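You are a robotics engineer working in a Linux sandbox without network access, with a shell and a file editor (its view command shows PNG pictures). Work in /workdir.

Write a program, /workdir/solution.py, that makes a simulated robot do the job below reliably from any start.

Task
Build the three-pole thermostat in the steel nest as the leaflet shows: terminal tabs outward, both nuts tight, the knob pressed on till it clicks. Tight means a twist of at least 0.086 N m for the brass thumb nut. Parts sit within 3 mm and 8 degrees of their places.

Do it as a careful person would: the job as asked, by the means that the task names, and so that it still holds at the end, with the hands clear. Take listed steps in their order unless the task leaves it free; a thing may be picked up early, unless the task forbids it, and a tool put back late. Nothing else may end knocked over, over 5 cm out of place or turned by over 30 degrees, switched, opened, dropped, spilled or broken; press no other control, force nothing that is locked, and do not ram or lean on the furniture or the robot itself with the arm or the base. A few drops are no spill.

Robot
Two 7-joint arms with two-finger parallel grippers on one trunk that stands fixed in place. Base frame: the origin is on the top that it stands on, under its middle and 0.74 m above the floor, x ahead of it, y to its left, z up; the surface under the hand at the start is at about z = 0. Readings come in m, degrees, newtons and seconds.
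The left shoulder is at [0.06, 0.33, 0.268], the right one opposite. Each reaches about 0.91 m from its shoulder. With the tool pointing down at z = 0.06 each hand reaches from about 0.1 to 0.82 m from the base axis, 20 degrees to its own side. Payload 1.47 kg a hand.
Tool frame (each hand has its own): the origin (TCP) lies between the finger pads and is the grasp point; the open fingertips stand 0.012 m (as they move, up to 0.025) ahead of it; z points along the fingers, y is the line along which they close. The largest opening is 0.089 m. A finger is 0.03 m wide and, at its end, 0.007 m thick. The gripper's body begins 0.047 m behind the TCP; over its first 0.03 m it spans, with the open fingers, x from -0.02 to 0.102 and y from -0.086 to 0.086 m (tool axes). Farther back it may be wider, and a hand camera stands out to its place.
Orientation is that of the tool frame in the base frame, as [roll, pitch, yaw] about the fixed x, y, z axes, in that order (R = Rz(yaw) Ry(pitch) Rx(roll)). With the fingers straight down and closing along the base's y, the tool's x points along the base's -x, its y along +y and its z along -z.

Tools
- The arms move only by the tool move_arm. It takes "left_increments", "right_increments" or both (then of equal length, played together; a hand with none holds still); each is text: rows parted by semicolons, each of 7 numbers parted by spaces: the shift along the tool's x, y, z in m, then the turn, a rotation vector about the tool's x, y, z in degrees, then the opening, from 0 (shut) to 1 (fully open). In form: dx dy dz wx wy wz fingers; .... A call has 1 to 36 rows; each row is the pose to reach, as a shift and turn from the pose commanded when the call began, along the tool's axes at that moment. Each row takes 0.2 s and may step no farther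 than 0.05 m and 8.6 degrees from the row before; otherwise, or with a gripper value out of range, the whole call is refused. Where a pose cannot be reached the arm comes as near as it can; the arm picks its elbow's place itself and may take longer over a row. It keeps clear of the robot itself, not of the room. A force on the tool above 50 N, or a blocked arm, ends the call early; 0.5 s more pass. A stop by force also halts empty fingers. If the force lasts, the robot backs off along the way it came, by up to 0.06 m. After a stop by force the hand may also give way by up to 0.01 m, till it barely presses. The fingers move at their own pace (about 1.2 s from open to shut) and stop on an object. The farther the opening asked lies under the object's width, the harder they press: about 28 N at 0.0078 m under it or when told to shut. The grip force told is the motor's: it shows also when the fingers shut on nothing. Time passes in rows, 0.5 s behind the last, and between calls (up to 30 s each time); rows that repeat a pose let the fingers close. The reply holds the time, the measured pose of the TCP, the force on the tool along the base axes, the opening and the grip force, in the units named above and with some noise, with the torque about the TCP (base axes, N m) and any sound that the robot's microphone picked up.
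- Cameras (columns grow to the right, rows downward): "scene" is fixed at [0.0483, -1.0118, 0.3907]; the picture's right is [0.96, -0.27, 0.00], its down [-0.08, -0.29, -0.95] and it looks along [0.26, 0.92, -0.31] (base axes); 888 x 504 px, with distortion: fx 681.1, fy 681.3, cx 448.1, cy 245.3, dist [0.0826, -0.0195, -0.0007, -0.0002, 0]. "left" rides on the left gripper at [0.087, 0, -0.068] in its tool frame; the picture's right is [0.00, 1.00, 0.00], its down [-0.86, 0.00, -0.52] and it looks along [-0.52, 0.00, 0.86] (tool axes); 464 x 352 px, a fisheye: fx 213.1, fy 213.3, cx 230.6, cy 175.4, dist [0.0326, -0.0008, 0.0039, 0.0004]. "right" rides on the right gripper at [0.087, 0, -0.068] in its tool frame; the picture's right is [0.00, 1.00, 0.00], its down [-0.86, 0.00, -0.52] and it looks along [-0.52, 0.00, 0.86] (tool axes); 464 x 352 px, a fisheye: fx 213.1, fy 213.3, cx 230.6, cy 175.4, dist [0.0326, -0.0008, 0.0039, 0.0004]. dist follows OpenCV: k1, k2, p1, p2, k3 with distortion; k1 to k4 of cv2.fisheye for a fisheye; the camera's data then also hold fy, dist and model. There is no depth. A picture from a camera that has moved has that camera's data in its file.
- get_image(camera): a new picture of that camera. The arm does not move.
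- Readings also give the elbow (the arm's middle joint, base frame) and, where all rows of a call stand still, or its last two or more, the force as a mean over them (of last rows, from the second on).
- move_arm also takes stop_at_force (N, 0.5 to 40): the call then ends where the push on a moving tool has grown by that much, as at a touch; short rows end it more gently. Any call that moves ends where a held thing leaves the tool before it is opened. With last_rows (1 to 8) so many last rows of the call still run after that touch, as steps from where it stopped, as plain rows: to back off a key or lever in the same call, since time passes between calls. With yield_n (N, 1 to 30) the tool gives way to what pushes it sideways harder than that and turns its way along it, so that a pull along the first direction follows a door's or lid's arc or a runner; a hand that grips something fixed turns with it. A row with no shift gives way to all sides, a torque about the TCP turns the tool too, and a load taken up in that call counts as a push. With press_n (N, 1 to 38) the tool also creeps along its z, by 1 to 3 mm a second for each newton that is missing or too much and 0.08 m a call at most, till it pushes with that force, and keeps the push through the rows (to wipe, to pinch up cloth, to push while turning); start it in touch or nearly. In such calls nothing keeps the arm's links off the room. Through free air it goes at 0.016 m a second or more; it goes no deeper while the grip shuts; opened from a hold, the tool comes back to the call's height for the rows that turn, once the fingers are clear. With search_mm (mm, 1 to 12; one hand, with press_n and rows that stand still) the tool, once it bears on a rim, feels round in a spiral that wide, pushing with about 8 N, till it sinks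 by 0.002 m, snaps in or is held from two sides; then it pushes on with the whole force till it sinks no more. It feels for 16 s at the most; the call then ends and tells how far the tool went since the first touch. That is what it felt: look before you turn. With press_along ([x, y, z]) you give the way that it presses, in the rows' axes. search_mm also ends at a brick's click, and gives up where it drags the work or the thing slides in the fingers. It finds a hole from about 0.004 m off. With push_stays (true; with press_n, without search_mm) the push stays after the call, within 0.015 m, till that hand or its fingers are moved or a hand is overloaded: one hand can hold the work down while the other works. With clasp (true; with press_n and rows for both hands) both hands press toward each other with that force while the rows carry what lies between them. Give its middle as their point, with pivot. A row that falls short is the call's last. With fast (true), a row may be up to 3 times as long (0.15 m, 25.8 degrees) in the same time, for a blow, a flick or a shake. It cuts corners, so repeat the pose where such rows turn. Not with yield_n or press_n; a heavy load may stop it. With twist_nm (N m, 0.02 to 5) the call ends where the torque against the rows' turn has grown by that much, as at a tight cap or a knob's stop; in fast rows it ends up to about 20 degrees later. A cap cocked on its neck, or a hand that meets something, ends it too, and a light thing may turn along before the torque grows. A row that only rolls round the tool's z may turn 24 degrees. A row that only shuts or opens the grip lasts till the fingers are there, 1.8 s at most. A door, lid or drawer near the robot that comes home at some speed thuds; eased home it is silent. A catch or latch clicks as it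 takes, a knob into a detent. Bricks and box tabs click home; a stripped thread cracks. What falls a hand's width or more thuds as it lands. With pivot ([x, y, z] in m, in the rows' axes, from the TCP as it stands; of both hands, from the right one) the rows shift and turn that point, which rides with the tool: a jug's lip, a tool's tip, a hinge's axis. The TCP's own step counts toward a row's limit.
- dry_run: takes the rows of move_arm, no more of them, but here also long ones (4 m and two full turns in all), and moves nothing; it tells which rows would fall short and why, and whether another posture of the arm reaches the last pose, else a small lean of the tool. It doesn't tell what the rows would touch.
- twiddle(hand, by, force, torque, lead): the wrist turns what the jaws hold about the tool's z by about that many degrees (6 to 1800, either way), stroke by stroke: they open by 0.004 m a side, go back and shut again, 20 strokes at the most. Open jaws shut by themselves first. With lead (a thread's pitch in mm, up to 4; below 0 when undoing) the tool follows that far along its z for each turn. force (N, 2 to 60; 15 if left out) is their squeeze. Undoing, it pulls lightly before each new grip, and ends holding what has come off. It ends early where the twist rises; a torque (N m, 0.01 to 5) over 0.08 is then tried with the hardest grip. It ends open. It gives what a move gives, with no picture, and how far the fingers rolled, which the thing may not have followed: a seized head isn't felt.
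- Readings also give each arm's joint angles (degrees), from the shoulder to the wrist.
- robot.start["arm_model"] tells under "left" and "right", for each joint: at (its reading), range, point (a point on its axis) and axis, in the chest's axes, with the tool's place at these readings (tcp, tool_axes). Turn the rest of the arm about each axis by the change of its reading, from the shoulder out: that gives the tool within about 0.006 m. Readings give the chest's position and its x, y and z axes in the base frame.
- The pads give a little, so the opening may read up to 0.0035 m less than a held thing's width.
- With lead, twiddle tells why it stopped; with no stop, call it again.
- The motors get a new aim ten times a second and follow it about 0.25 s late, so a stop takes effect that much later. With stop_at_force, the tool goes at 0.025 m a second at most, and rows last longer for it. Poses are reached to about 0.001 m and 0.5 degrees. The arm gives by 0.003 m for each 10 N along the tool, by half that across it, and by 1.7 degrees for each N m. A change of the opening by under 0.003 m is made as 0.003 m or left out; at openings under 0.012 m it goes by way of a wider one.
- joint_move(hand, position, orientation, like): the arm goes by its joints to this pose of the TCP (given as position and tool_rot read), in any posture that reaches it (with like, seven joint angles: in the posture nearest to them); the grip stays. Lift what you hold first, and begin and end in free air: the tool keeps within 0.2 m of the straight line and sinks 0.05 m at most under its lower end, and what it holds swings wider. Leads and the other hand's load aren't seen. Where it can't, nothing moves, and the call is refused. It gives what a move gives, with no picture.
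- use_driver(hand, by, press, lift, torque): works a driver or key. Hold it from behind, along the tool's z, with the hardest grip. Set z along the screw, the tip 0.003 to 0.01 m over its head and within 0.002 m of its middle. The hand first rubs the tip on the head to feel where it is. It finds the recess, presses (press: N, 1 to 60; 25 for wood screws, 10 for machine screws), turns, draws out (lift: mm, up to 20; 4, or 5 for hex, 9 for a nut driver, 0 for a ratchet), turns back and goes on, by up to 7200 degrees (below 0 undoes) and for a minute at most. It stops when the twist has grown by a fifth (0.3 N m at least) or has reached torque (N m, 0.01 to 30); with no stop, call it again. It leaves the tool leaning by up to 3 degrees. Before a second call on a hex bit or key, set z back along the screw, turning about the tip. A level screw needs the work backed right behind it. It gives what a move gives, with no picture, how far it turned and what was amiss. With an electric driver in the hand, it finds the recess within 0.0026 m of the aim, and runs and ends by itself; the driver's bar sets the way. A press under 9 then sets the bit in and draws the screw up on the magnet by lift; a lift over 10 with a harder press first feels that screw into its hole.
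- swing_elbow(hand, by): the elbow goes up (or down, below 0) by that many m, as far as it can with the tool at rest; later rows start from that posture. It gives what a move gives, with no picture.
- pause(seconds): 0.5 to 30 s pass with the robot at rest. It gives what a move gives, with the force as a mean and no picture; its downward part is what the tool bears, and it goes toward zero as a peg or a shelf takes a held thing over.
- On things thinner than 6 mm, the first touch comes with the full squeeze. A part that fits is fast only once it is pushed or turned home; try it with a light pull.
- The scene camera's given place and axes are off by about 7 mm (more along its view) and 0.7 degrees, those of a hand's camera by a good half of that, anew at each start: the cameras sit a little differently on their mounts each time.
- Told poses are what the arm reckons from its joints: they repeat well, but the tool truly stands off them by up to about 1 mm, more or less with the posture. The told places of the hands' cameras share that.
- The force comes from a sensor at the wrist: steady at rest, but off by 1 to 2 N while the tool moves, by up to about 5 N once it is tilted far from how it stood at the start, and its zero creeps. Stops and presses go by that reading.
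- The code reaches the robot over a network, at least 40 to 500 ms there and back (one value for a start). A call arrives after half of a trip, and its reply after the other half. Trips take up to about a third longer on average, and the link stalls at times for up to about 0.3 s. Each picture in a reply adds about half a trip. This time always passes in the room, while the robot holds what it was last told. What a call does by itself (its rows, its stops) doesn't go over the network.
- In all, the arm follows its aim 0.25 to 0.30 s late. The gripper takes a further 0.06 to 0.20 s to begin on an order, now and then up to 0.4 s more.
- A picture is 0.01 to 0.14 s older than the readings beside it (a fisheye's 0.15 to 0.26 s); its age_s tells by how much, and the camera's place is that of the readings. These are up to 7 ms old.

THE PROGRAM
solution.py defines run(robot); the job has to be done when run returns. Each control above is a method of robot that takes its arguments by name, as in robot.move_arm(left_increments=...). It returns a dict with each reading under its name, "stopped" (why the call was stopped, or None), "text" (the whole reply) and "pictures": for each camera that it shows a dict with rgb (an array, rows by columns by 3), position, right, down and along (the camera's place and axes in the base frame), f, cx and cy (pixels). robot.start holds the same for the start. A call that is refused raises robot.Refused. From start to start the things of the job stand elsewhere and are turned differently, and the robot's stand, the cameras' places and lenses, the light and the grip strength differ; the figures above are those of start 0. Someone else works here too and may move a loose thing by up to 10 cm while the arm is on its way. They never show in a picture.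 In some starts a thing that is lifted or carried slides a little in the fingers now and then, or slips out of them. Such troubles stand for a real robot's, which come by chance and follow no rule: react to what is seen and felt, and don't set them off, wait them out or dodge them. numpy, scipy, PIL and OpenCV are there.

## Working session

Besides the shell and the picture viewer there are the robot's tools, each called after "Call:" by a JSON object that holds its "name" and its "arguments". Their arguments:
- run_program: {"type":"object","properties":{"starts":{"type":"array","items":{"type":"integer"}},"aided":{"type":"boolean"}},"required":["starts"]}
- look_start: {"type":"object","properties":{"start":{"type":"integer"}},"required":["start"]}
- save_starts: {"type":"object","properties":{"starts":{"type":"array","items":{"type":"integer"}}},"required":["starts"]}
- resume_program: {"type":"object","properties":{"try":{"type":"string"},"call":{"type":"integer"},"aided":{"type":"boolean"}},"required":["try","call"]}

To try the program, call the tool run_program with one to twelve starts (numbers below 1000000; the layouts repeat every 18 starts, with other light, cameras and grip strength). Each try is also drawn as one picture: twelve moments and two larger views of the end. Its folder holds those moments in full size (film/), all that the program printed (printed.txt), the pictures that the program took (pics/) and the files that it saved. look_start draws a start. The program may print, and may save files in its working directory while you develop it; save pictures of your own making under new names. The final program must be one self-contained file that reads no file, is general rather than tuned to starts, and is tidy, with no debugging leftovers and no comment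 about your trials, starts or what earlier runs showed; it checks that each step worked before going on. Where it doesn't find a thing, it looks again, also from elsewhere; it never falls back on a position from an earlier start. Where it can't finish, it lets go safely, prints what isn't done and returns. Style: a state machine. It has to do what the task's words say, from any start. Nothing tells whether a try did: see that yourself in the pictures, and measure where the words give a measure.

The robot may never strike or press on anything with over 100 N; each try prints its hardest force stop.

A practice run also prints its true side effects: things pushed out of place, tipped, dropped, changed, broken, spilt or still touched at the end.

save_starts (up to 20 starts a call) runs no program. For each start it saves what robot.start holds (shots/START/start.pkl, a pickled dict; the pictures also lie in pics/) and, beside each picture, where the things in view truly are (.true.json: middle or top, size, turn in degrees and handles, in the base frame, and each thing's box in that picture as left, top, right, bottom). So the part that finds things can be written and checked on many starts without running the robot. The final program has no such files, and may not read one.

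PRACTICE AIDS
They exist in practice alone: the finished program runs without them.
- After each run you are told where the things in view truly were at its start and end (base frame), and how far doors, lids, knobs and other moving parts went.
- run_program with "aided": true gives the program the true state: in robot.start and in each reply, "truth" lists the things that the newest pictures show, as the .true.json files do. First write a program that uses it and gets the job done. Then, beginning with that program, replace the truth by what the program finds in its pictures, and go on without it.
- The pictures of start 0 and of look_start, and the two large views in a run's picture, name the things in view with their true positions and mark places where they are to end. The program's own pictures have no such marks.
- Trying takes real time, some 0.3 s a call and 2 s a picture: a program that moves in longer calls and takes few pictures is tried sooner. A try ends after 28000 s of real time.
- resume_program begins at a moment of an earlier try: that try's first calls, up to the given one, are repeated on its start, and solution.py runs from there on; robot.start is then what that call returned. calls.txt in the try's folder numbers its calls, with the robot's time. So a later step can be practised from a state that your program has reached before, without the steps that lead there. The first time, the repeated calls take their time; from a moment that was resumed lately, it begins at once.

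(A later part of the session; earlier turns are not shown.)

```bash
cd /workdir/dev; cat kin.py devlog.py vis.py parts.py
```

```text
import numpy as np
from scipy.spatial.transform import Rotation

X, Y, Z = np.eye(3)


def unit(v):
    return v / (np.linalg.norm(v, axis=-1, keepdims=True) + 1e-12)


def dot(a, b):
    return np.sum(a * b, axis=-1)


def wrap(degrees, period=360.0):
    return (degrees + period / 2) % period - period / 2


def rot(axis, degrees):
    """Rotation matrices about one axis, for one angle or an array of them."""
    k = np.cross(np.eye(3), axis)
    a = np.radians(degrees)[..., None, None]
    return np.eye(3) + np.sin(a) * k + (1 - np.cos(a)) * (k @ k)


def angle_about(axis, start, end):
    return np.degrees(np.arctan2(dot(np.cross(start, end), axis), dot(start, end)))


def frame(position=(0, 0, 0), yaw=0.0, rotation=None):
    T = np.eye(4)
    T[:3, :3] = rot(Z, yaw) if rotation is None else rotation
    T[:3, 3] = position
    return T


def inv(T):
    return frame(-T[:3, :3].T @ T[:3, 3], rotation=T[:3, :3].T)


def apply(T, points):
    return np.asarray(points, float) @ T[:3, :3].T + T[:3, 3]


def from_twist(v):
    return frame(v[:3], rotation=Rotation.from_rotvec(v[3:], degrees=True).as_matrix())


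def to_twist(T):
    return np.r_[T[:3, 3], Rotation.from_matrix(T[:3, :3]).as_rotvec(degrees=True)]


def yaw_of(T):
    return np.degrees(np.arctan2(T[1, 0] - T[0, 1], T[0, 0] + T[1, 1]))


def tilt_of(T):
    return np.degrees(np.arccos(np.clip(T[2, 2], -1, 1)))


def raised(T, height):
    return frame((0, 0, height)) @ T


def pointing_down(position, yaw, lean=0.0):
    """Tool pose with the camera on the side 'yaw'; a lean swings the fingertips to that side."""
    return frame(position, rotation=rot(Z, yaw) @ rot(X, 180.0) @ rot(Y, lean))


class Chain:
    """Forward and inverse kinematics of one arm."""

    def __init__(self, model, chest):
        self.limits = np.array(model["range"], float)
        self.axes = np.array(model["axis"], float)
        self.points = np.array(model["point"], float) * 1000 + chest
        self.tool = frame(np.array(model["tcp"]) * 1000 + chest, rotation=np.array(model["tool_axes"]).T)
        links = self.links(-np.array(model["at"], float))
        self.axes = np.round([T[:3, :3] @ a for T, a in zip(links, self.axes)])
        self.points = np.array([apply(T, p) for T, p in zip(links, self.points)])
        self.tool = links[6] @ self.tool
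        self.tool[:3, :3] = np.round(self.tool[:3, :3])
        self.shoulder = self.points[0]

    def links(self, q):
        """The motion of each link for joint angles q (one set or many)."""
        q = np.asarray(q, float)
        T, result = np.eye(4), []
        for j in range(7):
            step = np.zeros(q.shape[:-1] + (4, 4))
            step[..., :3, :3] = rot(self.axes[j], q[..., j])
            step[..., :3, 3] = self.points[j] - step[..., :3, :3] @ self.points[j]
            step[..., 3, 3] = 1
            T = T @ step
            result.append(T)
        return result

    def forward(self, q):
        return self.links(q)[6] @ self.tool

    def postures(self, T, rolls):
        """All joint sets that reach T with the last joint at one of the given angles."""
        a, S, E, W, F = self.axes, self.shoulder, self.points[3], self.points[4], self.points[6]
        G = T @ inv(self.tool)
        back = rot(a[6], -rolls)
        R6 = G[:3, :3] @ back
        reach = apply(G, F + back @ (W - F)) - S
        u, v = S - E, W - E
        cos_bend = (u @ u + v @ v - dot(reach, reach)) / (2 * np.linalg.norm(u) * np.linalg.norm(v))
        bend = np.degrees(np.arccos(np.clip(cos_bend, -1, 1)))
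        folded = angle_about(a[3], u, v)
        q4 = np.sign(angle_about(a[3], u, rot(a[3], 90.0) @ v)) * bend - folded
        q4 = wrap(q4 - 90) + 90
        R4 = rot(a[3], q4)
        e1 = unit(R4 @ v - u)
        e3 = np.cross(e1, a[3])
        forearm, pitch_axis, g1 = R4 @ a[4], R6 @ a[5], unit(reach)
        across = pitch_axis - dot(pitch_axis, g1)[:, None] * g1
        cos_swivel = -dot(forearm, e1) * dot(g1, pitch_axis) / (dot(forearm, e3) * np.linalg.norm(across, axis=1) + 1e-9)
        valid = (abs(cos_bend) < 1) & (abs(cos_swivel) < 1)
        sin_swivel = np.sqrt(np.clip(1 - cos_swivel ** 2, 0, 1))
        found = []
        for side in (1, -1):
            g3 = cos_swivel[:, None] * unit(across) + side * sin_swivel[:, None] * np.cross(g1, unit(across))
            Rs = np.stack([g1, np.cross(g3, g1), g3], -1) @ np.stack([e1, np.cross(e3, e1), e3], -2)
            M = np.swapaxes(Rs @ R4, 1, 2) @ R6
            q5 = angle_about(a[4], a[5], M @ a[5])
            q6 = -angle_about(a[5], a[4], a[4] @ M)
            for flip in (1, -1):
                q1 = np.degrees(np.arctan2(flip * Rs[:, 1, 2], flip * Rs[:, 0, 2])) * a[0, 2]
                q2 = flip * np.degrees(np.arccos(np.clip(Rs[:, 2, 2], -1, 1))) * a[1, 1]
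                q3 = np.degrees(np.arctan2(flip * Rs[:, 2, 1], -flip * Rs[:, 2, 0])) * a[2, 2]
                found.append(np.stack([q1, q2, q3, q4, q5, q6, rolls], -1)[valid])
        q = np.concatenate(found)
        return q[np.all((q > self.limits[:, 0] + 3) & (q < self.limits[:, 1] - 3), axis=1)]
from kin import *
import pickle, time, builtins
import cv2
np.set_printoptions(precision=2,suppress=True,linewidth=220,legacy='1.25')
DEV=dict(count=0,calls=0,time=0.0,file=None,t0=time.time(),state='',job=None,save=True)
def log(*a):
    if DEV['file'] is None: return
    print('%4d %6.1f'%(DEV['calls'],DEV['time']),*['%.2f'%x if isinstance(x,float) else x for x in a],file=DEV['file'],flush=True)
def log_call(link,control,args):
    r=link.latest; DEV['calls']+=1; DEV['time']=r['time']
    h=args.get('hand') or ('left' if 'left_increments' in args else 'right')
    extra=[l[:150] for l in r['text'].split('\n') if l and not l.startswith(('left_','right_','chest','time','truth','left joints','right joints','stops so far'))]
    opt={k:v for k,v in args.items() if not k.endswith('increments') and k not in('hand','position','orientation','like')}
    if extra or opt: log('      ~',control,opt,'z %.1f'%(r[h+'_position'][2]*1000),'F',r[h+'_wrist_force'],'w %.1f'%(r[h+'_gripper_width']*1000),extra)
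def pack(things): return [(t.kind.name,t.pose,t.score,t.pixel) for t in things]
def keep(view,arm,truth):
    DEV['count']+=1; DEV['calls']+=1
    if DEV['file'] is None or not DEV['save']: return
    b=DEV['job'].bench
    d=dict(view.__dict__); d['rgb']=cv2.imencode('.png',view.rgb.astype(np.uint8))[1]; d['hand']=[tuple(s) for s in view.hand]
    d.update(truth=truth,arm=arm.name,width=arm.width,load=pack([arm.load] if arm.load else []),assembly=pack(b.assembly),loose=pack(b.loose),
             furniture=[tuple(s) for s in b.furniture],other=[tuple(s) for s in b.other(arm).solids(b.other(arm).joints)])
    name='%03d_%s'%(DEV['count'],DEV['state']); pickle.dump(d,open(name+'.pkl','wb')); log('      picture',name,'wall %.0f cpu %.0f'%(time.time()-DEV['t0'],time.process_time()))
    for t in truth or []:
        k=t['name'].split()[-1]; old=DEV.setdefault('first',{})
        if arm.load and k==arm.load.kind.name:
            P=view.tool@arm.load.pose; c=apply(P,(arm.load.kind.cloud.max(0)+arm.load.kind.cloud.min(0))/2); d=np.array(t['centre'])*1000-c
            if np.linalg.norm(d)<15: log('true load off',d@view.tool[:3,:3],'yaw',wrap(t['yaw']-yaw_of(P),arm.load.kind.period or 1e-6),'h',1000*(t['foot_top_z'][1]-t['foot_top_z'][0]))
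def show(things): return ' '.join('%s(%.0f,%.0f,%.0f|%.2f)'%(t.kind.name[:4],*t.place[:2],yaw_of(t.pose),t.score) for t in things)
def register_module():
    import sys,types
    m=types.ModuleType(__name__); m.__dict__.update(globals()); sys.modules[__name__]=m
def snapshot(job,state):
    DEV['state']=state.__name__
    if DEV['file'] is None or not DEV['save'] or job.uncalibrated: return
    if state.__name__ in('choose','recover','insert','check','tighten','click','align','set_down'):
        register_module(); job.overviews=[]
        class P(pickle.Pickler):
            def persistent_id(self,o):
                if isinstance(o,Kind): return ('kind',o.name)
                if isinstance(o,Link): return ('link',)
                if isinstance(o,Step): return ('step',o.name)
                if o is job.bench.furniture_cloud or any(o is a.first_picture for a in job.arms if a.first_picture): return ('none',)
        with open('snap_%04d_%s.bin'%(DEV['calls'],state.__name__),'wb') as f: P(f).dump((job,state.__name__,DEV['calls'],DEV['count']))
def revive(robot,path):
    link=Link(robot); register_module()
    class U(pickle.Unpickler):
        def persistent_load(self,p):
            if p[0]=='kind': return {k.name:k for k in (NEST,)+TRAYS+PARTS}[p[1]]
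            if p[0]=='link': return link
            if p[0]=='step': return [s for s in STEPS if s.name==p[1]][0]
    job,state,DEV['calls'],DEV['count']=U(open(path,'rb')).load()
    job.bench.furnish([]); return job,getattr(job,state)
from kin import *
import cv2
from collections import namedtuple

# Each material against the bench mat: log lightness, log red/green, log blue/green, then the spread of each.
TINTS = {
    "mat": (-0.05, 0.00, 0.00, 0.35, 0.05, 0.07), "blue": (0.05, -0.15, 0.88, 0.40, 0.15, 0.15),
    "yellow": (0.15, 0.48, -1.10, 0.30, 0.05, 0.35), "steel": (0.90, 0.21, 0.22, 0.30, 0.05, 0.07),
    "ceramic": (0.85, 0.28, 0.12, 0.25, 0.035, 0.04), "silver": (1.00, 0.26, 0.15, 0.30, 0.08, 0.11),
    "brass": (0.35, 0.41, -0.45, 0.45, 0.08, 0.28), "copper": (0.05, 0.68, -0.22, 0.45, 0.16, 0.20),
    "brown": (-0.25, 0.70, -0.25, 0.40, 0.12, 0.35), "black": (-0.80, 0.21, 0.18, 0.45, 0.08, 0.09),
    "finger": (-0.80, 0.21, 0.18, 0.45, 0.08, 0.09), "hole": (-0.60, 0.28, 0.00, 0.60, 0.14, 0.30),
    "paper": (1.05, 0.26, 0.15, 0.30, 0.05, 0.07), "unknown": (0.0, 0.0, 0.0, 9.0, 9.0, 9.0),
}
MATERIALS = list(TINTS)
MAT, UNKNOWN = MATERIALS.index("mat"), MATERIALS.index("unknown")
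TINT_MEAN, TINT_SPREAD = np.hsplit(np.array(list(TINTS.values()), np.float32), 2)
TO_TINT = np.array([[1 / 3, 1 / 3, 1 / 3], [1, -1, 0], [0, -1, 1]], np.float32)
PALETTE = np.exp(TINT_MEAN @ np.linalg.inv(TO_TINT).T) * (66, 78, 57)

Solid = namedtuple("Solid", "shape pose half material fillet")


def box(material, x, y, z, fillet=0.0):
    """A box from its three (low, high) ranges."""
    ranges = np.array([x, y, z], float)
    return Solid("box", frame(ranges.mean(1)), abs(ranges[:, 1] - ranges[:, 0]) / 2, MATERIALS.index(material), fillet)


def rod(material, diameter, start, end, fillet=0.0):
    start, end = np.array(start, float), np.array(end, float)
    turn = Rotation.align_vectors([unit(end - start)], [Z])[0].as_matrix()
    half = np.array([diameter, diameter, np.linalg.norm(end - start)]) / 2
    return Solid("rod", frame((start + end) / 2, rotation=turn), half, MATERIALS.index(material), fillet)


def disc(material, diameter, z, x=0.0, y=0.0, fillet=0.0):
    half = np.array([diameter, diameter, z[1] - z[0]]) / 2
    return Solid("rod", frame((x, y, (z[0] + z[1]) / 2)), half, MATERIALS.index(material), fillet)


def ring(material, diameter, wire, centre):
    half = np.array([diameter + wire, diameter + wire, wire]) / 2
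    return Solid("ring", frame(centre), half, MATERIALS.index(material), wire / 2)


def span(width, middle=0.0):
    return middle - width / 2, middle + width / 2


def placed(solids, T):
    return [s._replace(pose=T @ s.pose) for s in solids]


def surface(solids, spacing):
    """Points all over the solids."""
    clouds = [np.zeros((0, 3))]
    for solid in solids:
        h = solid.half
        ticks = [np.linspace(-1, 1, 2 + int(2 * size / spacing)) for size in h]
        grid = np.stack(np.meshgrid(*ticks), -1).reshape(-1, 3)
        if solid.shape == "ring":
            grid = grid[abs(grid[:, :2]).max(1) == 1]
        grid = grid[abs(grid).max(1) == 1]
        if solid.shape != "box":
            grid[:, :2] /= np.maximum(np.hypot(grid[:, 0], grid[:, 1]), 1)[:, None]
        clouds.append(apply(solid.pose, grid * h))
    return np.concatenate(clouds)


def lowest(solids):
    return min(s.pose[2, 3] - abs(s.pose[2, :3]) @ s.half for s in solids)


def gaps(solids, points, most):
    """How far each point lies from the nearest of the solids (below zero inside), up to a most."""
    result = np.full(len(points), float(most))
    for solid in solids:
        R, h = solid.pose[:3, :3], solid.half
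        offsets = points - solid.pose[:3, 3]
        near = np.flatnonzero(np.all(abs(offsets) < abs(R) @ h + most, axis=1))
        q = abs(offsets[near] @ R)
        q = q - h if solid.shape == "box" else np.stack([np.hypot(q[:, 0], q[:, 1]) - h[0], q[:, 2] - h[2]], -1)
        result[near] = np.minimum(result[near], np.linalg.norm(np.maximum(q, 0), axis=1) + np.minimum(q.max(1), 0))
    return result


def distance_to(solid, eye, rays):
    """How far each ray from the eye goes to the solid; infinite where it misses."""
    R, h = solid.pose[:3, :3], solid.half
    o, d = (eye - solid.pose[:3, 3]) @ R, rays @ R + 1e-12
    if solid.shape == "ring":
        far = -o[2] / d[:, 2]
        radial = unit((o + far[:, None] * d) * (1, 1, 0))
        normal = unit(np.cross(np.cross(Z, radial), d))
        miss = abs(dot(radial * (h[0] - h[2]) - o, normal))
        return np.where((miss < h[2]) & (far > 0), far - h[2], np.inf)
    a, b = (-h - o) / d, (h - o) / d
    near, far = np.minimum(a, b), np.maximum(a, b)
    if solid.shape == "rod":
        flat = dot(d[:, :2], d[:, :2])
        middle = -(d[:, :2] @ o[:2]) / flat
        square = middle ** 2 - (o[:2] @ o[:2] - h[0] ** 2) / flat
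        root = np.where(square > 0, np.sqrt(abs(square)), -np.inf)
        near[:, 0], far[:, 0] = middle - root, middle + root
    near, far = near.max(1), far.min(1)
    return np.where((near < far) & (near > 0), near, np.inf)


def cast(solids, eye, rays):
    """Distance, material and solid number of what each ray meets first (the bench top if nothing else)."""
    depth = np.where(rays[:, 2] < -1e-3, (-3.0 - eye[2]) / np.minimum(rays[:, 2], -1e-3), 1e5)
    material = np.where(depth < 1500, MAT, UNKNOWN)
    number = np.full(len(rays), -1)
    for i, solid in enumerate(solids):
        to_middle = solid.pose[:3, 3] - eye
        chosen = np.flatnonzero((rays @ to_middle) ** 2 > to_middle @ to_middle - solid.half @ solid.half)
        if len(chosen):
            d = distance_to(solid, eye, rays[chosen])
            nearer = d < depth[chosen]
            chosen = chosen[nearer]
            depth[chosen], material[chosen], number[chosen] = d[nearer], solid.material, i
    return depth, material, number


def silhouette(solid, eye, spacing):
    """Points of the solid's outline as seen from the eye, and their outward normals."""
    R = solid.pose[:3, :3]
    o, h = (eye - solid.pose[:3, 3]) @ R, np.maximum(solid.half - solid.fillet, 0)

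    def along(half):
        n = max(1, int(round(2 * half / spacing)))
        return ((np.arange(n) + 0.5) / n * 2 - 1)[:, None] * half

    pieces = []
    if solid.shape == "box":
        for k in range(3):
            i, j, e = (k + 1) % 3, (k + 2) % 3, np.eye(3)
            for si in (1, -1):
                for sj in (1, -1):
                    if (si * o[i] > h[i]) != (sj * o[j] > h[j]) and h[k] > 0.3:
                        points = si * h[i] * e[i] + sj * h[j] * e[j] + along(h[k]) * e[k]
                        pieces.append((points, e[k], si * e[i] + sj * e[j]))
    else:
        angles = along(np.pi * h[0])[:, 0] / h[0]
        radial = np.stack([np.cos(angles), np.sin(angles), 0 * angles], -1)
        for side in (1, -1):
            if solid.shape == "ring":
                tangents = np.cross(Z, radial)
                pieces.append((radial * h[0], tangents, side * np.cross(tangents, radial * h[0] - o)))
                continue
            rim = radial[(side * o[2] > h[2]) != (radial @ o > h[0])]
            pieces.append((rim * h[0] + side * h[2] * Z, np.cross(Z, rim), rim + side * Z))
            if np.hypot(o[0], o[1]) > 1.2 * h[0] and h[2] > 0.3:
                angle = np.arctan2(o[1], o[0]) + side * np.arccos(h[0] / np.hypot(o[0], o[1]))
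                out = np.array([np.cos(angle), np.sin(angle), 0])
                pieces.append((out * h[0] + along(h[2]) * Z, Z, out))
    points, normals = [np.zeros((0, 3))], [np.zeros((0, 3))]
    for p, tangent, outward in pieces:
        n = unit(np.cross(tangent, p - o))
        n *= np.sign(dot(n, outward))[:, None]
        points.append(p + solid.fillet * n)
        normals.append(n)
    return apply(solid.pose, np.concatenate(points)), np.concatenate(normals) @ R.T


class View:
    """A picture of a hand's fisheye camera, with the camera's pose and the hand's own solids."""

    def __init__(self, picture, tool, mount, hand):
        self.rgb = np.asarray(picture["rgb"], np.float32)
        self.focal = np.array([picture["f"], picture["fy"]], float)
        self.centre = np.array([picture["cx"], picture["cy"]], float)
        self.dist = np.array(picture["dist"], float)
        self.tool, self.pose, self.hand = tool, tool @ mount, placed(hand, tool)

    @property
    def eye(self):
        return self.pose[:3, 3]

    def bent(self, angle):
        t, d = angle ** 2, self.dist
        return angle * (1 + t * (d[0] + t * (d[1] + t * (d[2] + t * d[3]))))

    def project(self, points):
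        """Pixels of the points, and which of them lie in the picture."""
        q = (points - self.eye) @ self.pose[:3, :3]
        radius = np.hypot(q[..., 0], q[..., 1]) + 1e-9
        angle = np.arctan2(radius, q[..., 2])
        scale = self.bent(np.minimum(angle, 1.5)) / radius
        u, v = (q[..., k] * scale * self.focal[k] + self.centre[k] for k in (0, 1))
        height, width = self.rgb.shape[:2]
        return np.stack([u, v], -1), (u > 1) & (u < width - 2) & (v > 1) & (v < height - 2) & (angle < 1.05)

    def rays(self, stride):
        """The direction of every so many pixels."""
        v, u = np.mgrid[:self.rgb.shape[0]:stride, :self.rgb.shape[1]:stride]
        plane = (np.stack([u, v], -1) + (stride - 1) / 2 - self.centre) / self.focal
        angles = np.linspace(0, 1.5, 60)
        angle = np.interp(np.linalg.norm(plane, axis=-1), self.bent(angles), angles)[..., None]
        return np.concatenate([unit(plane) * np.sin(angle), np.cos(angle)], -1) @ self.pose[:3, :3].T

    def sample(self, points):
        """Colours at a two-dimensional array of points."""
        return cv2.remap(self.rgb, self.project(points)[0].astype(np.float32), None, cv2.INTER_LINEAR)


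Edges = namedtuple("Edges", "point normal pixel step solid")


def visible_edges(view, solids, others=(), spacing=2.0):
    """Outline points of the solids that the view shows between two unlike materials."""
    eye, scene = view.eye, list(solids) + list(others) + view.hand
    pixel = np.linalg.norm(solids[0].pose[:3, 3] - eye) / view.focal[0]
    pieces = [silhouette(s, eye, spacing * pixel) for s in solids]
    point, normal = (np.concatenate([p[k] for p in pieces]) for k in (0, 1))
    number = np.concatenate([np.full(len(p[0]), i) for i, p in enumerate(pieces)])
    own = np.array([s.material for s in solids])[number]
    slack = np.array([0.42 * s.fillet * (s.shape != "ring") for s in solids])[number]
    size = np.linalg.norm(point - eye, axis=1) / view.focal[0]
    offsets = np.stack([-1.5 * size, -0.4 * size, 0.4 * size + slack, 2.0 * size + slack])
    probes = point + offsets[..., None] * normal
    depth, material, _ = (a.reshape(4, -1) for a in cast(scene, eye, unit(probes - eye).reshape(-1, 3)))
    reach = size * view.focal[0]
    keep = (material[0] == own) & (material[1] == own) & (material[2] == material[3]) & (material[2] != own)
    keep &= (depth[2] > reach - 2.5 - 3 * size) & (depth[1] < reach + 6) & (material[2] != UNKNOWN) & (own != UNKNOWN)
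    keep &= view.project(probes[3])[1] & view.project(probes[0])[1]
    step = PALETTE[material[2]] - PALETTE[own]
    keep &= np.linalg.norm(step, axis=1) > 20
    return Edges(point[keep], normal[keep], size[keep], step[keep], number[keep])


def measure(view, edges, reach):
    """For each edge point: how many pixels outward the picture has that edge, and how clearly."""
    if not len(edges.point):
        return np.zeros(0), np.zeros(0)
    offsets = np.arange(-reach - 3, reach + 3.1, 0.5)
    line = edges.point[:, None] + offsets[:, None] * (edges.normal * edges.pixel[:, None])[:, None]
    sideways = (np.cross(edges.normal, unit(edges.point - view.eye)) * edges.pixel[:, None])[:, None]
    profile = sum(view.sample(line + k * sideways) for k in (-1, 0, 1)) / 3
    x = np.arange(-4, 5) * 0.5
    kernel = x * np.exp(-x ** 2 / (2 * 0.7 ** 2))
    kernel = (kernel / (kernel @ x))[None].astype(np.float32)
    slope = cv2.filter2D(profile, -1, kernel)[:, 5:-5]
    sharp = np.linalg.norm(cv2.filter2D((profile / 255) ** 1.6, -1, kernel)[:, 5:-5], axis=-1)
    offsets, level = offsets[5:-5], profile[:, 5:-5].mean(-1)
    strength = np.linalg.norm(slope, axis=-1)
    agreement = dot(unit(stretch_hue(slope)), unit(stretch_hue(edges.step))[:, None])
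    clarity = strength / (8 + 0.08 * level) * np.clip(0.6 + 0.8 * agreement, 0, 1)
    score = np.sqrt(clarity) * np.exp(-0.5 * (offsets / (0.8 * reach)) ** 2)
    peak = (strength[:, 1:-1] >= strength[:, :-2]) & (strength[:, 1:-1] > strength[:, 2:])
    rows, best = np.arange(len(score)), 1 + np.argmax(score[:, 1:-1] * peak, axis=1)
    weight = np.clip(clarity[rows, best] - 0.2, 0, 1) * peak[rows, best - 1]
    near = np.clip(best[:, None] + np.arange(-1, 2), 1, len(offsets) - 2)
    best = near[rows, np.argmax(sharp[rows[:, None], near], axis=1)]
    left, middle, right = (sharp[rows, best + k] for k in (-1, 0, 1))
    shift = np.clip(0.5 * (left - right) / np.minimum(left - 2 * middle + right, -1e-9), -1, 1)
    return offsets[best] + 0.5 * shift, weight


def stretch_hue(colours):
    return 3 * colours - 2 * colours.mean(-1, keepdims=True)


Fit = namedtuple("Fit", "pose quality count")


def leverage(edges, about):
    """How many pixels each edge point moves for a twist (mm, degrees) in the frame 'about'."""
    normal, arm = edges.normal @ about[:3, :3], apply(inv(about), edges.point)
    return np.hstack([normal, np.radians(np.cross(arm, normal))]) / edges.pixel[:, None]


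def robust_step(lever, offset, weight, slack, so_far, scale):
    """The step that best explains the offsets, held toward the start by the slack of each unknown."""
    stiffness, step = 1 / np.square(slack), np.zeros(len(slack))
    for _ in range(8):
        w = weight / (1 + ((offset - lever @ step) / scale) ** 2) / 0.5
        step = np.linalg.solve(lever.T @ (lever * w[:, None]) + np.diag(stiffness),
                               lever.T @ (w * offset) - stiffness * so_far)
    return step


def fit(views, solids, pose, slack, others=(), about=None, reaches=(9, 6, 4, 3, 2, 2)):
    """Move a model, by a twist in the frame 'about', till its outline lies on the pictures' edges."""
    about = frame(pose[:3, 3]) if about is None else about
    local, twist = inv(about) @ pose, np.zeros(6)
    for reach in reaches:
        moved = about @ from_twist(twist)
        edges = [visible_edges(view, placed(solids, moved @ local), others) for view in views]
        offset, weight = np.hstack([measure(view, e, reach) for view, e in zip(views, edges)])
        lever = np.vstack([leverage(e, moved) for e in edges])
        step = robust_step(lever, offset, weight, slack, twist, 0.25 * reach)
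        twist += step
    matched = (weight > 0.1) & (abs(offset - lever @ step) < 1.0)
    return Fit(about @ from_twist(twist) @ local, matched.sum() / max(len(matched), 1), matched.sum())
from vis import *
from itertools import product

SIDES = (1, -1)
NEST_TOP, BODY_TOP, POCKET_FLOOR, PILLAR_TOP, STUD_TOP = 12.0, 15.0, 8.0, 62.0, 72.0
PITCH, PILLAR_X, TRAY_FLOOR = 19.0, 35.0, 4.0


def hole(diameter, z, x=0.0):
    return disc("hole", diameter, (z, z + 0.02), x)


def nest_model():
    solids = [box("steel", span(128), span(89.1), (10, 12), 0.9), box("unknown", span(127.9), span(89), (0, 11))]
    for x, y in product(SIDES, SIDES):
        solids += [box("black", (27.5 * x, 47.5 * x), (27.4 * y, 33.5 * y), (12, 19.1), 1.45),
                   box("black", (41.4 * x, 47.5 * x), (13.5 * y, 33.5 * y), (12, 19.1), 1.45),
                   disc("black", 7, (12, 13), 57 * x, 37 * y)]
    return solids


def tray_model(material, length, width):
    x, y = length / 2, width / 2
    return [box(material, span(length - 2), span(width - 2), (0, TRAY_FLOOR)),
            *(box(material, span(length), (s * y, s * (y - 8)), (0, 14), 1.9) for s in SIDES),
            *(box(material, (s * x, s * (x - 8)), span(width), (0, 14), 1.9) for s in SIDES)]


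def body_model():
    solids = [box("ceramic", span(82), span(54), (14.9, 15)), box("unknown", span(81.9), span(53.9), (0, 14.9))]
    for x in (-PITCH, 0, PITCH):
        solids += [box("hole", span(10.6, x), span(10.6, PITCH * y), (15, 15.02)) for y in SIDES]
        solids += [box("hole", span(12.6, x), span(14.6), (15, 15.02))]
    for x in (-PILLAR_X, PILLAR_X):
        solids += [disc("steel", 8.5, (15, 60.8), x), disc("steel", 5, (60.8, STUD_TOP), x, fillet=0.8)]
    return solids


def terminal_model():
    return [box("brass", span(9.4), span(9.4), (0, 17.8), 1.2), box("brass", span(6.1), (-14.9, -4), (7.8, 8.6)),
            disc("silver", 4.4, (17.5, 18.2))]


def bridge_model():
    return [box("brown", span(12), span(14), (0, 30.8), 1.3), box("copper", span(7.9), span(45.8), (19.5, 20.5)),
            *(disc("silver", 4.6, (20.5, 21), y=PITCH * y) for y in SIDES)]


def yoke_model():
    return [box("steel", span(86), span(24), (0, 8.8), 0.3), hole(17, 8.8), *(hole(9.8, 8.8, 35 * x) for x in SIDES)]


def capsule_model():
    return [disc("steel", 32.1, (4, 13.3), fillet=0.5), disc("brass", 8, (13.3, 16.3), fillet=0.5),
            disc("unknown", 15, (0, 4)), ring("copper", 93.8, 2.6, (0, 0, 7.2)),
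            rod("copper", 4.6, (-25.3, 50.6, 8), (25, 50.6, 8), 0.5), rod("copper", 1.8, (0.7, 16, 6), (3, 45, 6))]


def bracket_model():
    return [box("steel", span(86), span(39.6), (6, 8), 0.3), disc("brass", 12.8, (8, 14)),
            disc("brass", 6.1, (14, 31.5), fillet=0.5), *(hole(5.9, 8, 35 * x) for x in SIDES),
            *(box("unknown", span(85.8), (18 * y, 19.7 * y), (0, 6)) for y in SIDES)]


def nut_model():
    return [disc("brass", 15.3, (0, 9.8), fillet=0.3), hole(5.7, 9.8)]


def knob_model():
    return [disc("black", 40.3, (0, 2.5), fillet=0.3), disc("black", 28.2, (2.5, 18.3), fillet=1.4),
            disc("steel", 20.1, (17.5, 19))]


def fingertip(opening):
    """How far the fingertips stand ahead of the TCP."""
    return np.sqrt(55 ** 2 - (opening / 2 - 9) ** 2) - 30.04


def finger_model(opening):
    end, solids = fingertip(opening) - 2.0, []
    for s in SIDES:
        y = opening / 2
        solids += [box("finger", span(28.2), (s * y, s * (y + 3)), (end - 37, end + 0.76), 0.2),
                   box("finger", span(33), (s * (y + 1.54), s * (y + 7.14)), (end - 38, end), 0.5),
                   box("finger", span(17.6), (s * (y + 4), s * (y + 14)), (end - 40, end - 9.6), 0.5)]
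    return solids


def knuckle_model(opening):
    inner, end = opening / 2 - (5 if opening > 60 else 0), fingertip(opening) - 33
    return [box("unknown", (-40, 38), span(150), (-150, -47)),
            *(box("unknown", span(34), (s * inner, s * (opening / 2 + 45)), (-60, end)) for s in SIDES)]


def hand_volume(opening):
    """The room that the gripper and its camera take up, in the tool's frame."""
    end, y, reach = fingertip(opening) - 1, opening / 2, max(opening / 2 + 42, 58)
    layers = ((16.5, 7.2, 0), (8.8, 14, 8.6), (12, 24, 22), (17.5, reach - y, 33))
    fingers = [box("finger", span(2 * x), (s * y, s * (y + thick)), (-48, end - back))
               for x, thick, back in layers for s in SIDES]
    return fingers + [box("finger", span(40), span(2 * reach), (-77, -47)), box("finger", (20, 104), span(36), (-125, -47)),
                      box("finger", span(80), span(124), (-150, -77)), disc("finger", 96, (-250, -150))]


def stand_model(shoulders):
    """The camera mast between the arms, and the arms' columns."""
    solids = [disc("unknown", 96, (0, 50)), box("unknown", (-110, 58), span(64), (60, 115)),
              rod("unknown", 46, (0, 0, 100), (-130, 0, 800))]
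    for x, y, z in shoulders:
        solids += [disc("unknown", 130, (0, 12), x, y), disc("unknown", 108, (12, 170), x, y),
                   disc("unknown", 160, (170, z + 60), x, y)]
    return solids


def leaflet_model():
    """The leaning leaflet and its foot; the origin is the middle of its lower edge."""
    sheet = placed([box("paper", span(420), (0, 300), (-4, 0))], frame(rotation=rot(X, 55.0)))
    return sheet + [box("unknown", span(420), (3, 190), (0, 4)), box("unknown", span(200), (150, 175), (0, 230))]


def board_model():
    """The board behind the leaflet, in the nest's frame."""
    return [box("unknown", span(1400), (430, 445), (0, 440))]
```

```bash
cd /workdir/dev; cat find.py kinds.py arm.py
```

```text
from parts import *
from dataclasses import dataclass
from functools import cached_property
from scipy import ndimage

FLOOR = -1
SURE = 0.62


class Probes:
    """Groups of points, each with the material that a picture should show there and a weight."""

    def __init__(self, groups):
        points, materials, weights = zip(*groups)
        self.groups, self.points = groups, np.concatenate(points)
        self.sizes = np.array([len(p) for p in points])
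        self.starts = np.cumsum(self.sizes) - self.sizes
        self.material = np.repeat(materials, self.sizes)
        self.weights = np.array(weights) / sum(weights)

    def fewer(self, stride):
        return Probes([(points[::stride], material, weight) for points, material, weight in self.groups])

    def score(self, likeness, seen):
        """From 0 to 1, how well all groups are borne out; what is out of sight counts as doubtful."""
        share = np.add.reduceat(np.where(seen, likeness, 0.35), self.starts, axis=-1) / self.sizes
        return np.exp(np.log(0.06 + 0.94 * share) @ self.weights)


def thinned(points, count):
    return points[np.random.default_rng(0).permutation(len(points))[:count]]


def probes_from_above(solids):
    """Probes on the faces that the solids turn upward, the largest first, and on the floor all round them."""
    radius = np.linalg.norm(surface(solids, 5)[:, :2], axis=1).max() + 10
    ticks, cell = np.linspace(-radius, radius, 120, retstep=True)
    grid = np.stack([*np.meshgrid(ticks, ticks), np.full((120, 120), 10.0)], -1)
    eye = np.array([0, 0, 4000.0])
    rays = unit(grid - eye).reshape(-1, 3)
    depth, _, number = cast(solids, eye, rays)
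    points, number = (eye + depth[:, None] * rays).reshape(grid.shape), number.reshape(120, 120)
    faces = []
    for i, solid in enumerate(solids):
        inset = ndimage.distance_transform_edt(number == i) * cell
        area = np.sum(number == i) * cell ** 2
        if solid.material != UNKNOWN and area > 35:
            face = points[inset > min(2.0, 0.45 * inset.max())]
            faces.append((thinned(face, int(np.clip(0.8 * area ** 0.5, 4, 30))), solid.material, area ** 0.4))
    away, (rows, columns) = ndimage.distance_transform_edt(number < 0, return_indices=True)
    points[..., 2] = points[rows, columns, 2]
    halo = points[(away * cell > 4.5) & (away * cell < 8.5)]
    sectors = np.array_split(halo[np.argsort(np.arctan2(halo[:, 1], halo[:, 0]))], 6)
    weight = sum(face[2] for face in faces) / 7
    return Probes(sorted(faces, key=lambda face: -face[2]) + [(thinned(s, 8), FLOOR, weight) for s in sectors])


class Kind:
    """One sort of thing. It looks the same when turned by 'period' degrees (0: by any angle)."""

    def __init__(self, name, solids, period, count=1, home="mat"):
        self.name, self.solids, self.period, self.count = name, solids, period, count
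        self.home = MATERIALS.index(home)
        self.cloud = surface(solids, 4.0)
        self.radius = np.linalg.norm(self.cloud[:, :2], axis=1).max()
        self.height = self.cloud[:, 2].max()

    @cached_property
    def probes(self):
        return probes_from_above(self.solids)


@dataclass(eq=False)
class Thing:
    """A thing at its place; 'score' tells how surely it was seen there and 'pixel' how finely."""
    kind: Kind
    pose: np.ndarray
    score: float = 1.0
    pixel: float = 9.0

    @property
    def place(self):
        return self.pose[:3, 3]

    @property
    def solids(self):
        return placed(self.kind.solids, self.pose)

    @property
    def cloud(self):
        return apply(self.pose, self.kind.cloud)


def solids_of(things):
    return [solid for thing in things for solid in thing.solids]


def floor_under(places, trays):
    """The height and material of what bears a thing at each place."""
    height, material = np.zeros(places.shape[:-1]), np.full(places.shape[:-1], MAT)
    for tray in trays:
        bottom = tray.kind.solids[0]
        inside = np.all(abs(apply(inv(tray.pose), places)[..., :2]) < bottom.half[:2], axis=-1)
        height[inside], material[inside] = TRAY_FLOOR, bottom.material
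    return height, material


class Scan:
    """A view told apart into materials, less the pixels that known solids cover."""

    def __init__(self, view, known):
        self.view, self.rays = view, view.rays(2)
        self.free = np.ones(view.rgb.shape[:2], bool)
        self.cover(view.hand + known)
        colours = view.rgb[::2, ::2][(self.rays[..., 2] < -0.6) & self.free[::2, ::2]]
        green = colours[colours[:, 1] > 1.08 * colours[:, [0, 2]].max(1)]
        mat = np.median(green, axis=0) if len(green) > 200 else PALETTE[MAT] - 6
        tint = np.log((cv2.GaussianBlur(view.rgb, (0, 0), 0.6) + 6) / (mat + 6)).astype(np.float32) @ TO_TINT.T
        misfit = np.stack([np.sum(((tint - m) / s) ** 2, -1) for m, s in zip(TINT_MEAN, TINT_SPREAD)])
        misfit[UNKNOWN] = 14
        likeness = np.exp(-0.25 * (misfit - misfit.min(0)))
        self.likeness = np.array([(layer + cv2.dilate(layer, np.ones((3, 3)))) / 2 for layer in likeness])

    def cover(self, solids):
        hit = cast(solids, self.view.eye, self.rays.reshape(-1, 3))[2].reshape(self.rays.shape[:2]) >= 0
        self.free &= cv2.resize(hit.astype(np.uint8), self.free.shape[::-1], interpolation=cv2.INTER_NEAREST) == 0

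    def read(self, points, material):
        """How much the points look like their materials, and which of them are seen at all."""
        pixels, inside = self.view.project(points)
        u, v = (np.where(inside, pixels[..., k] + 0.5, 0).astype(int) for k in (0, 1))
        return self.likeness[material, v, u], inside & self.free[v, u]

    def shows(self, points, reach):
        """Which of the points lie in plain view, steeply below the camera and within the reach."""
        offsets = points - self.view.eye
        distance = np.linalg.norm(offsets, axis=-1)
        return self.read(points, MAT)[1] & (distance < reach) & (offsets[..., 2] < -0.55 * distance)

    def scores(self, probes, places, yaw, floors):
        """How well the probes are borne out at each of the places."""
        points, halo = places[:, None] + probes.points @ rot(Z, yaw).T, probes.material == FLOOR
        likeness, seen = self.read(points, np.where(halo, floors[:, None], probes.material))
        points[..., 2] = places[:, 2:]
        low, low_seen = self.read(points[:, halo], floors[:, None])
        likeness[:, halo] = np.maximum(likeness[:, halo] * seen[:, halo], low * low_seen)
        seen[:, halo] &= low_seen
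        return probes.score(likeness, seen)

    def colour(self, thing, trays):
        """How well the colours bear out a thing; one away from where its kind is kept counts less."""
        floors = floor_under(thing.place[None], trays)[1]
        score = self.scores(thing.kind.probes, thing.place[None], yaw_of(thing.pose), floors)[0]
        return score * (1 if floors[0] == thing.kind.home else 0.85)

    def candidates(self, kind, trays, reach):
        """Poses where the colours suit the kind, the likeliest first."""
        (face, material, _), eye = kind.probes.groups[0], self.view.eye
        step, radius = np.clip(kind.radius / 10, 1.8, 6), min(reach, 1.5 * eye[2])
        ticks = np.arange(-radius, radius, step)
        grid = np.stack([*np.meshgrid(ticks + eye[0], ticks + eye[1]), np.zeros((len(ticks),) * 2)], -1)
        grid[..., 2], floors = floor_under(grid, trays)
        likeness, seen = self.read(grid + Z * face[0, 2], material)
        size = 2 * int(np.linalg.norm(face[:, :2], axis=1).min() / step) + 1
        chosen = cv2.dilate((seen & (likeness > 0.5)).astype(np.uint8), np.ones((size, size))) > 0
        chosen[chosen] = self.shows(grid[chosen] + Z * face[0, 2], reach)
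        places, floors = grid[chosen], floors[chosen]
        yaws = np.arange(0, max(kind.period, 1), 10 if kind.radius > 30 else 15, dtype=float)
        for probes, stride, most in ((kind.probes.fewer(3), 2, 120 * kind.count), (kind.probes, 1, None)):
            if not len(places):
                return []
            scores = np.array([self.scores(probes, places, yaw, floors) for yaw in yaws[::stride]])
            order = np.argsort(-scores.max(0))[:most]
            places, floors, scores = places[order], floors[order], scores[:, order]
        best, found = scores.max(0), []
        while best.max() > 0.45 and len(found) < kind.count + 2:
            i = np.argmax(best)
            found.append(frame(places[i], yaws[np.argmax(scores[:, i])]))
            best[np.linalg.norm(places - places[i], axis=1) < 0.8 * kind.radius + 6] = 0
        return found

    def matched(self, kind, poses, trays):
        """Of the poses, each shifted sideways as suits it best, the one that explains most of the picture."""
        eye, centre = self.view.eye, apply(poses[0], kind.cloud).mean(0)
        cell = max(0.6 * np.linalg.norm(centre - eye) / self.view.focal[0], kind.radius / 30)
        size, play = int((1.3 * kind.radius + 0.8 * kind.height) / cell), int(8 / cell) + 1
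        ticks = np.arange(-size - play, size + play + 1) * cell
        grid = centre + np.stack([*np.meshgrid(ticks, ticks), np.zeros((len(ticks),) * 2)], -1)
        floor, seen = self.read(grid, floor_under(centre[None], trays)[1][0])
        gains = {s.material: (self.read(grid, s.material)[0] - floor) * seen for s in kind.solids}
        rays, options = unit(grid[play:-play, play:-play] - eye), []
        for pose in poses:
            solids = placed(kind.solids, pose)
            depth, material, number = (a.reshape(rays.shape[:2]) for a in cast(solids, eye, rays.reshape(-1, 3)))
            tops = np.array([s.pose[2, 3] + abs(s.pose[2, :3]) @ s.half for s in solids] + [np.inf])
            upward = eye[2] + depth * rays[..., 2] > tops[number] - 0.5
            layers = [(gain, upward & (material == key)) for key, gain in gains.items()]
            layers.append(((0.6 - 0.9 * floor) * seen, (number >= 0) & ~upward))
            total = sum(cv2.matchTemplate(gain.astype(np.float32), mask.astype(np.float32), cv2.TM_CCORR)
                        for gain, mask in layers)
            row, column = np.unravel_index(np.argmax(total), total.shape)
            options.append((total.max(), frame(np.array([column - play, row - play, 0]) * cell) @ pose))
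        return max(options, key=lambda option: option[0])[1]

    def examine(self, kind, pose, trays):
        """The thing of this kind that best fits the picture near the pose, scored by its colours and outline."""
        pixel = np.linalg.norm(pose[:3, 3] - self.view.eye) / self.view.focal[0]
        wide = np.clip(kind.radius / 8 / pixel, 3, 10)
        if kind.radius < 30:
            pose = self.matched(kind, [pose @ frame(yaw=yaw) for yaw in range(0, kind.period or 1, 10)], trays)
        found = fit([self.view], kind.solids, pose, (3, 3, 0.01, 0.01, 0.01, 6 if kind.period else 0.01),
                    solids_of(trays), reaches=(round(wide), round(0.6 * wide + 1), 3, 2))
        thing = Thing(kind, found.pose, pixel=pixel)
        thing.score = self.colour(thing, trays) ** 0.65 * found.quality ** 0.35
        thing.info = round(self.colour(thing, trays), 2), round(found.quality, 2), int(found.count)  #dev
        return thing

    def things(self, kinds, trays, reach):
        """The things of these kinds that the view shows; the surest claims its pixels first."""
        found, accepted = [], []
        for kind in kinds:
            found += [self.examine(kind, pose, trays) for pose in self.candidates(kind, trays, reach)]
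        self.rejected = found  #dev
        colours = [self.colour(thing, trays) for thing in found]
        for thing, colour in sorted(zip(found, colours), key=lambda pair: -pair[0].score * pair[0].kind.radius ** 0.08):
            if thing.score > SURE and self.colour(thing, trays) > 0.8 * colour:
                accepted.append(thing)
                self.cover(thing.solids[1:] if thing.kind.name.endswith("tray") else thing.solids)
        return accepted
from find import *

NEST = Kind("nest", nest_model(), 180)
TRAYS = Kind("blue tray", tray_model("blue", 168, 134), 180), Kind("yellow tray", tray_model("yellow", 168, 114), 180)
BODY = Kind("body", body_model(), 180)
TERMINAL = Kind("terminal", terminal_model(), 360, 6, "blue")
BRIDGE = Kind("bridge", bridge_model(), 180, 3, "yellow")
YOKE = Kind("yoke", yoke_model(), 180)
CAPSULE = Kind("capsule", capsule_model(), 360)
BRACKET = Kind("bracket", bracket_model(), 180)
NUT = Kind("nut", nut_model(), 0, 2)
KNOB = Kind("knob", knob_model(), 0)
PARTS = (BODY, TERMINAL, BRIDGE, YOKE, CAPSULE, BRACKET, NUT, KNOB)
from kinds import *
from devlog import *

FULL_OPENING = 88.9
FREE_STEP, CARRYING_STEP = 35.0, 16.0


class Trouble(Exception):
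    """Something did not go as planned."""


class Link:
    """The robot, its newest readings and what it has heard."""

    def __init__(self, robot):
        self.robot, self.latest, self.sounds = robot, robot.start, []

    def call(self, control, **arguments):
        """Use one of the robot's controls; returns why it was stopped, or None."""
        try:
            self.latest = getattr(self.robot, control)(**arguments)
        except self.robot.Refused as refusal:
            raise Trouble(f"{control} was refused: {refusal}") from None
        self.sounds += [line for line in self.latest["text"].splitlines() if line.startswith("heard")]
        log_call(self, control, arguments)  #dev
        return self.latest["stopped"]


def apart(a, b):
    """The distance and the angle between two poses."""
    twist = to_twist(inv(a) @ b)
    return np.linalg.norm(twist[:3]), np.linalg.norm(twist[3:])


def line(start, end, step):
    """Evenly spaced poses that lead from the start to the end."""
    distance, angle = apart(start, end)
    count, twist = int(max(distance / step, angle / 7)) + 1, to_twist(inv(start) @ end)
    return [start @ from_twist(twist * k / count) for k in range(1, count + 1)]


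class Arm:
    """One arm with its gripper and camera. 'load' is the thing it holds, posed in the tool's frame."""

    def __init__(self, link, name):
        start = link.robot.start
        self.link, self.name, self.first_picture = link, name, start["pictures"][name]
        self.chain = Chain(start["arm_model"][name], np.array(start["chest position"]) * 1000)
        u, _, vt = np.linalg.svd(np.array([self.first_picture[axis] for axis in ("right", "down", "along")]).T)
        self.mount = inv(self.pose) @ frame(np.array(self.first_picture["position"]) * 1000, rotation=u @ vt)
        self.aim, self.opening, self.load = self.pose, FULL_OPENING, None
        self.rest, self.parked = self.joints, True

    def reading(self, key):
        return np.array(self.link.latest[f"{self.name}_{key}"], float)

    @property
    def pose(self):
        turn = Rotation.from_euler("xyz", self.reading("tool_rot"), degrees=True)
        return frame(self.reading("position") * 1000, rotation=turn.as_matrix())

    @property
    def joints(self):
        return self.reading("joint angles")

    @property
    def width(self):
        return float(self.reading("gripper_width")) * 1000

    @property
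    def force(self):
        return self.reading("wrist_force")

    def limbs(self, joints):
        """The upper arm, the forearm and the wrist as solids."""
        links, points = self.chain.links(joints), self.chain.points
        elbow, wrist, flange = (apply(links[j], points[j]) for j in (3, 4, 6))
        shoulder = points[0] + 170 * unit(elbow - points[0])
        return [rod("unknown", 130, shoulder, elbow + 60 * unit(elbow - shoulder)),
                rod("unknown", 140, elbow, wrist + 45 * unit(wrist - elbow)), rod("unknown", 130, wrist, flange)]

    def solids(self, joints):
        return self.limbs(joints) + placed(hand_volume(FULL_OPENING), self.chain.forward(joints))

    def follow(self, poses, **options):
        """Play the poses as rows; returns why the motion was stopped, or None."""
        for first in range(0, len(poses), 22):
            rows, before = poses[first:first + 22], self.aim
            numbers = [[*(to_twist(inv(before) @ T) / (1000, 1000, 1000, 1, 1, 1)), self.opening / FULL_OPENING]
                       for T in rows]
            text = ";".join(" ".join(f"{value:.5f}" for value in row) for row in numbers)
            stopped = self.link.call("move_arm", **{f"{self.name}_increments": text}, **options)
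            if stopped or "press_n" in options:
                self.aim = self.pose
                return stopped
            self.aim = rows[-1]
            if apart(before, self.aim)[0] > 3:
                self.track()
        return None

    def track(self):
        """Rows count from the commanded pose, which is not told: keep the idea of it near the readings."""
        distance, angle = apart(self.aim, self.pose)
        gain = 0.3 if distance < 2.2 and angle < 1.5 else 1.0
        self.aim = self.aim @ from_twist(gain * to_twist(inv(self.aim) @ self.pose))

    def move(self, poses):
        """Play the poses through free air and come to rest."""
        stopped = self.follow(poses + poses[-1:] * 2)
        if stopped:
            raise Trouble(stopped)

    def go(self, target):
        self.move(line(self.aim, target, CARRYING_STEP if self.load else FREE_STEP))

    def feel(self, target, force, step=1.5):
        """Move slowly to the target, or till the push has grown by the force; tells whether it touched."""
        return self.follow(line(self.aim, target, step) + [target], stop_at_force=force) is not None

    def grip(self, opening):
        self.opening = float(np.clip(opening, 0, FULL_OPENING))
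        self.follow([self.aim] * 3)

    def use(self, control, **arguments):
        """Use a control that leaves the hand at a pose of its own choosing."""
        stopped = self.link.call(control, hand=self.name, **arguments)
        self.aim = self.pose
        return stopped

    def swing(self, target, posture):
        angles = Rotation.from_matrix(target[:3, :3]).as_euler("xyz", degrees=True)
        stopped = self.use("joint_move", position=(target[:3, 3] / 1000).tolist(), orientation=angles.tolist(),
                           like=posture.tolist())
        if stopped:
            raise Trouble(stopped)
        self.aim = target
        self.track()

    def view_of(self, picture):
        return View(picture, self.pose, self.mount, finger_model(self.width) + knuckle_model(self.width))

    def look(self):
        reply = self.link.robot.get_image(camera=self.name)
        view = self.view_of(reply["pictures"][self.name])
        keep(view, self, reply.get("truth"))  #dev
        return view

    def calibrate(self, background):
        """Find how the camera sits on its mount from the fingers' outline at three openings."""
        views, twist = [], np.zeros(6)
        for opening in (FULL_OPENING, 56, 24):
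            self.grip(opening)
            views.append((self.look(), self.width))
        for reach in (14, 10, 7, 5, 4, 3, 2, 2):
            levers, measures = [], []
            for view, width in views:
                view.pose, view.hand = view.tool @ self.mount @ from_twist(twist), placed(knuckle_model(width), view.tool)
                edges = visible_edges(view, placed(finger_model(width), view.tool), background)
                measures.append(measure(view, edges, reach))
                levers.append(-leverage(edges, view.pose))
            offset, weight = np.hstack(measures)
            twist += robust_step(np.vstack(levers), offset, weight, (4, 4, 4, 0.3, 0.3, 0.3), twist, 0.25 * reach)
        log("cal", self.name, twist, np.mean((abs(offset) < 1) & (weight > 0.1)), len(offset))  #dev
        if np.mean((abs(offset) < 1) & (weight > 0.1)) < 0.7:
            raise Trouble(f"the {self.name} camera does not show the fingers clearly")
        self.mount = self.mount @ from_twist(twist)
        views[-1][0].hand += placed(finger_model(self.width), self.pose)
        return views[-1][0]
```

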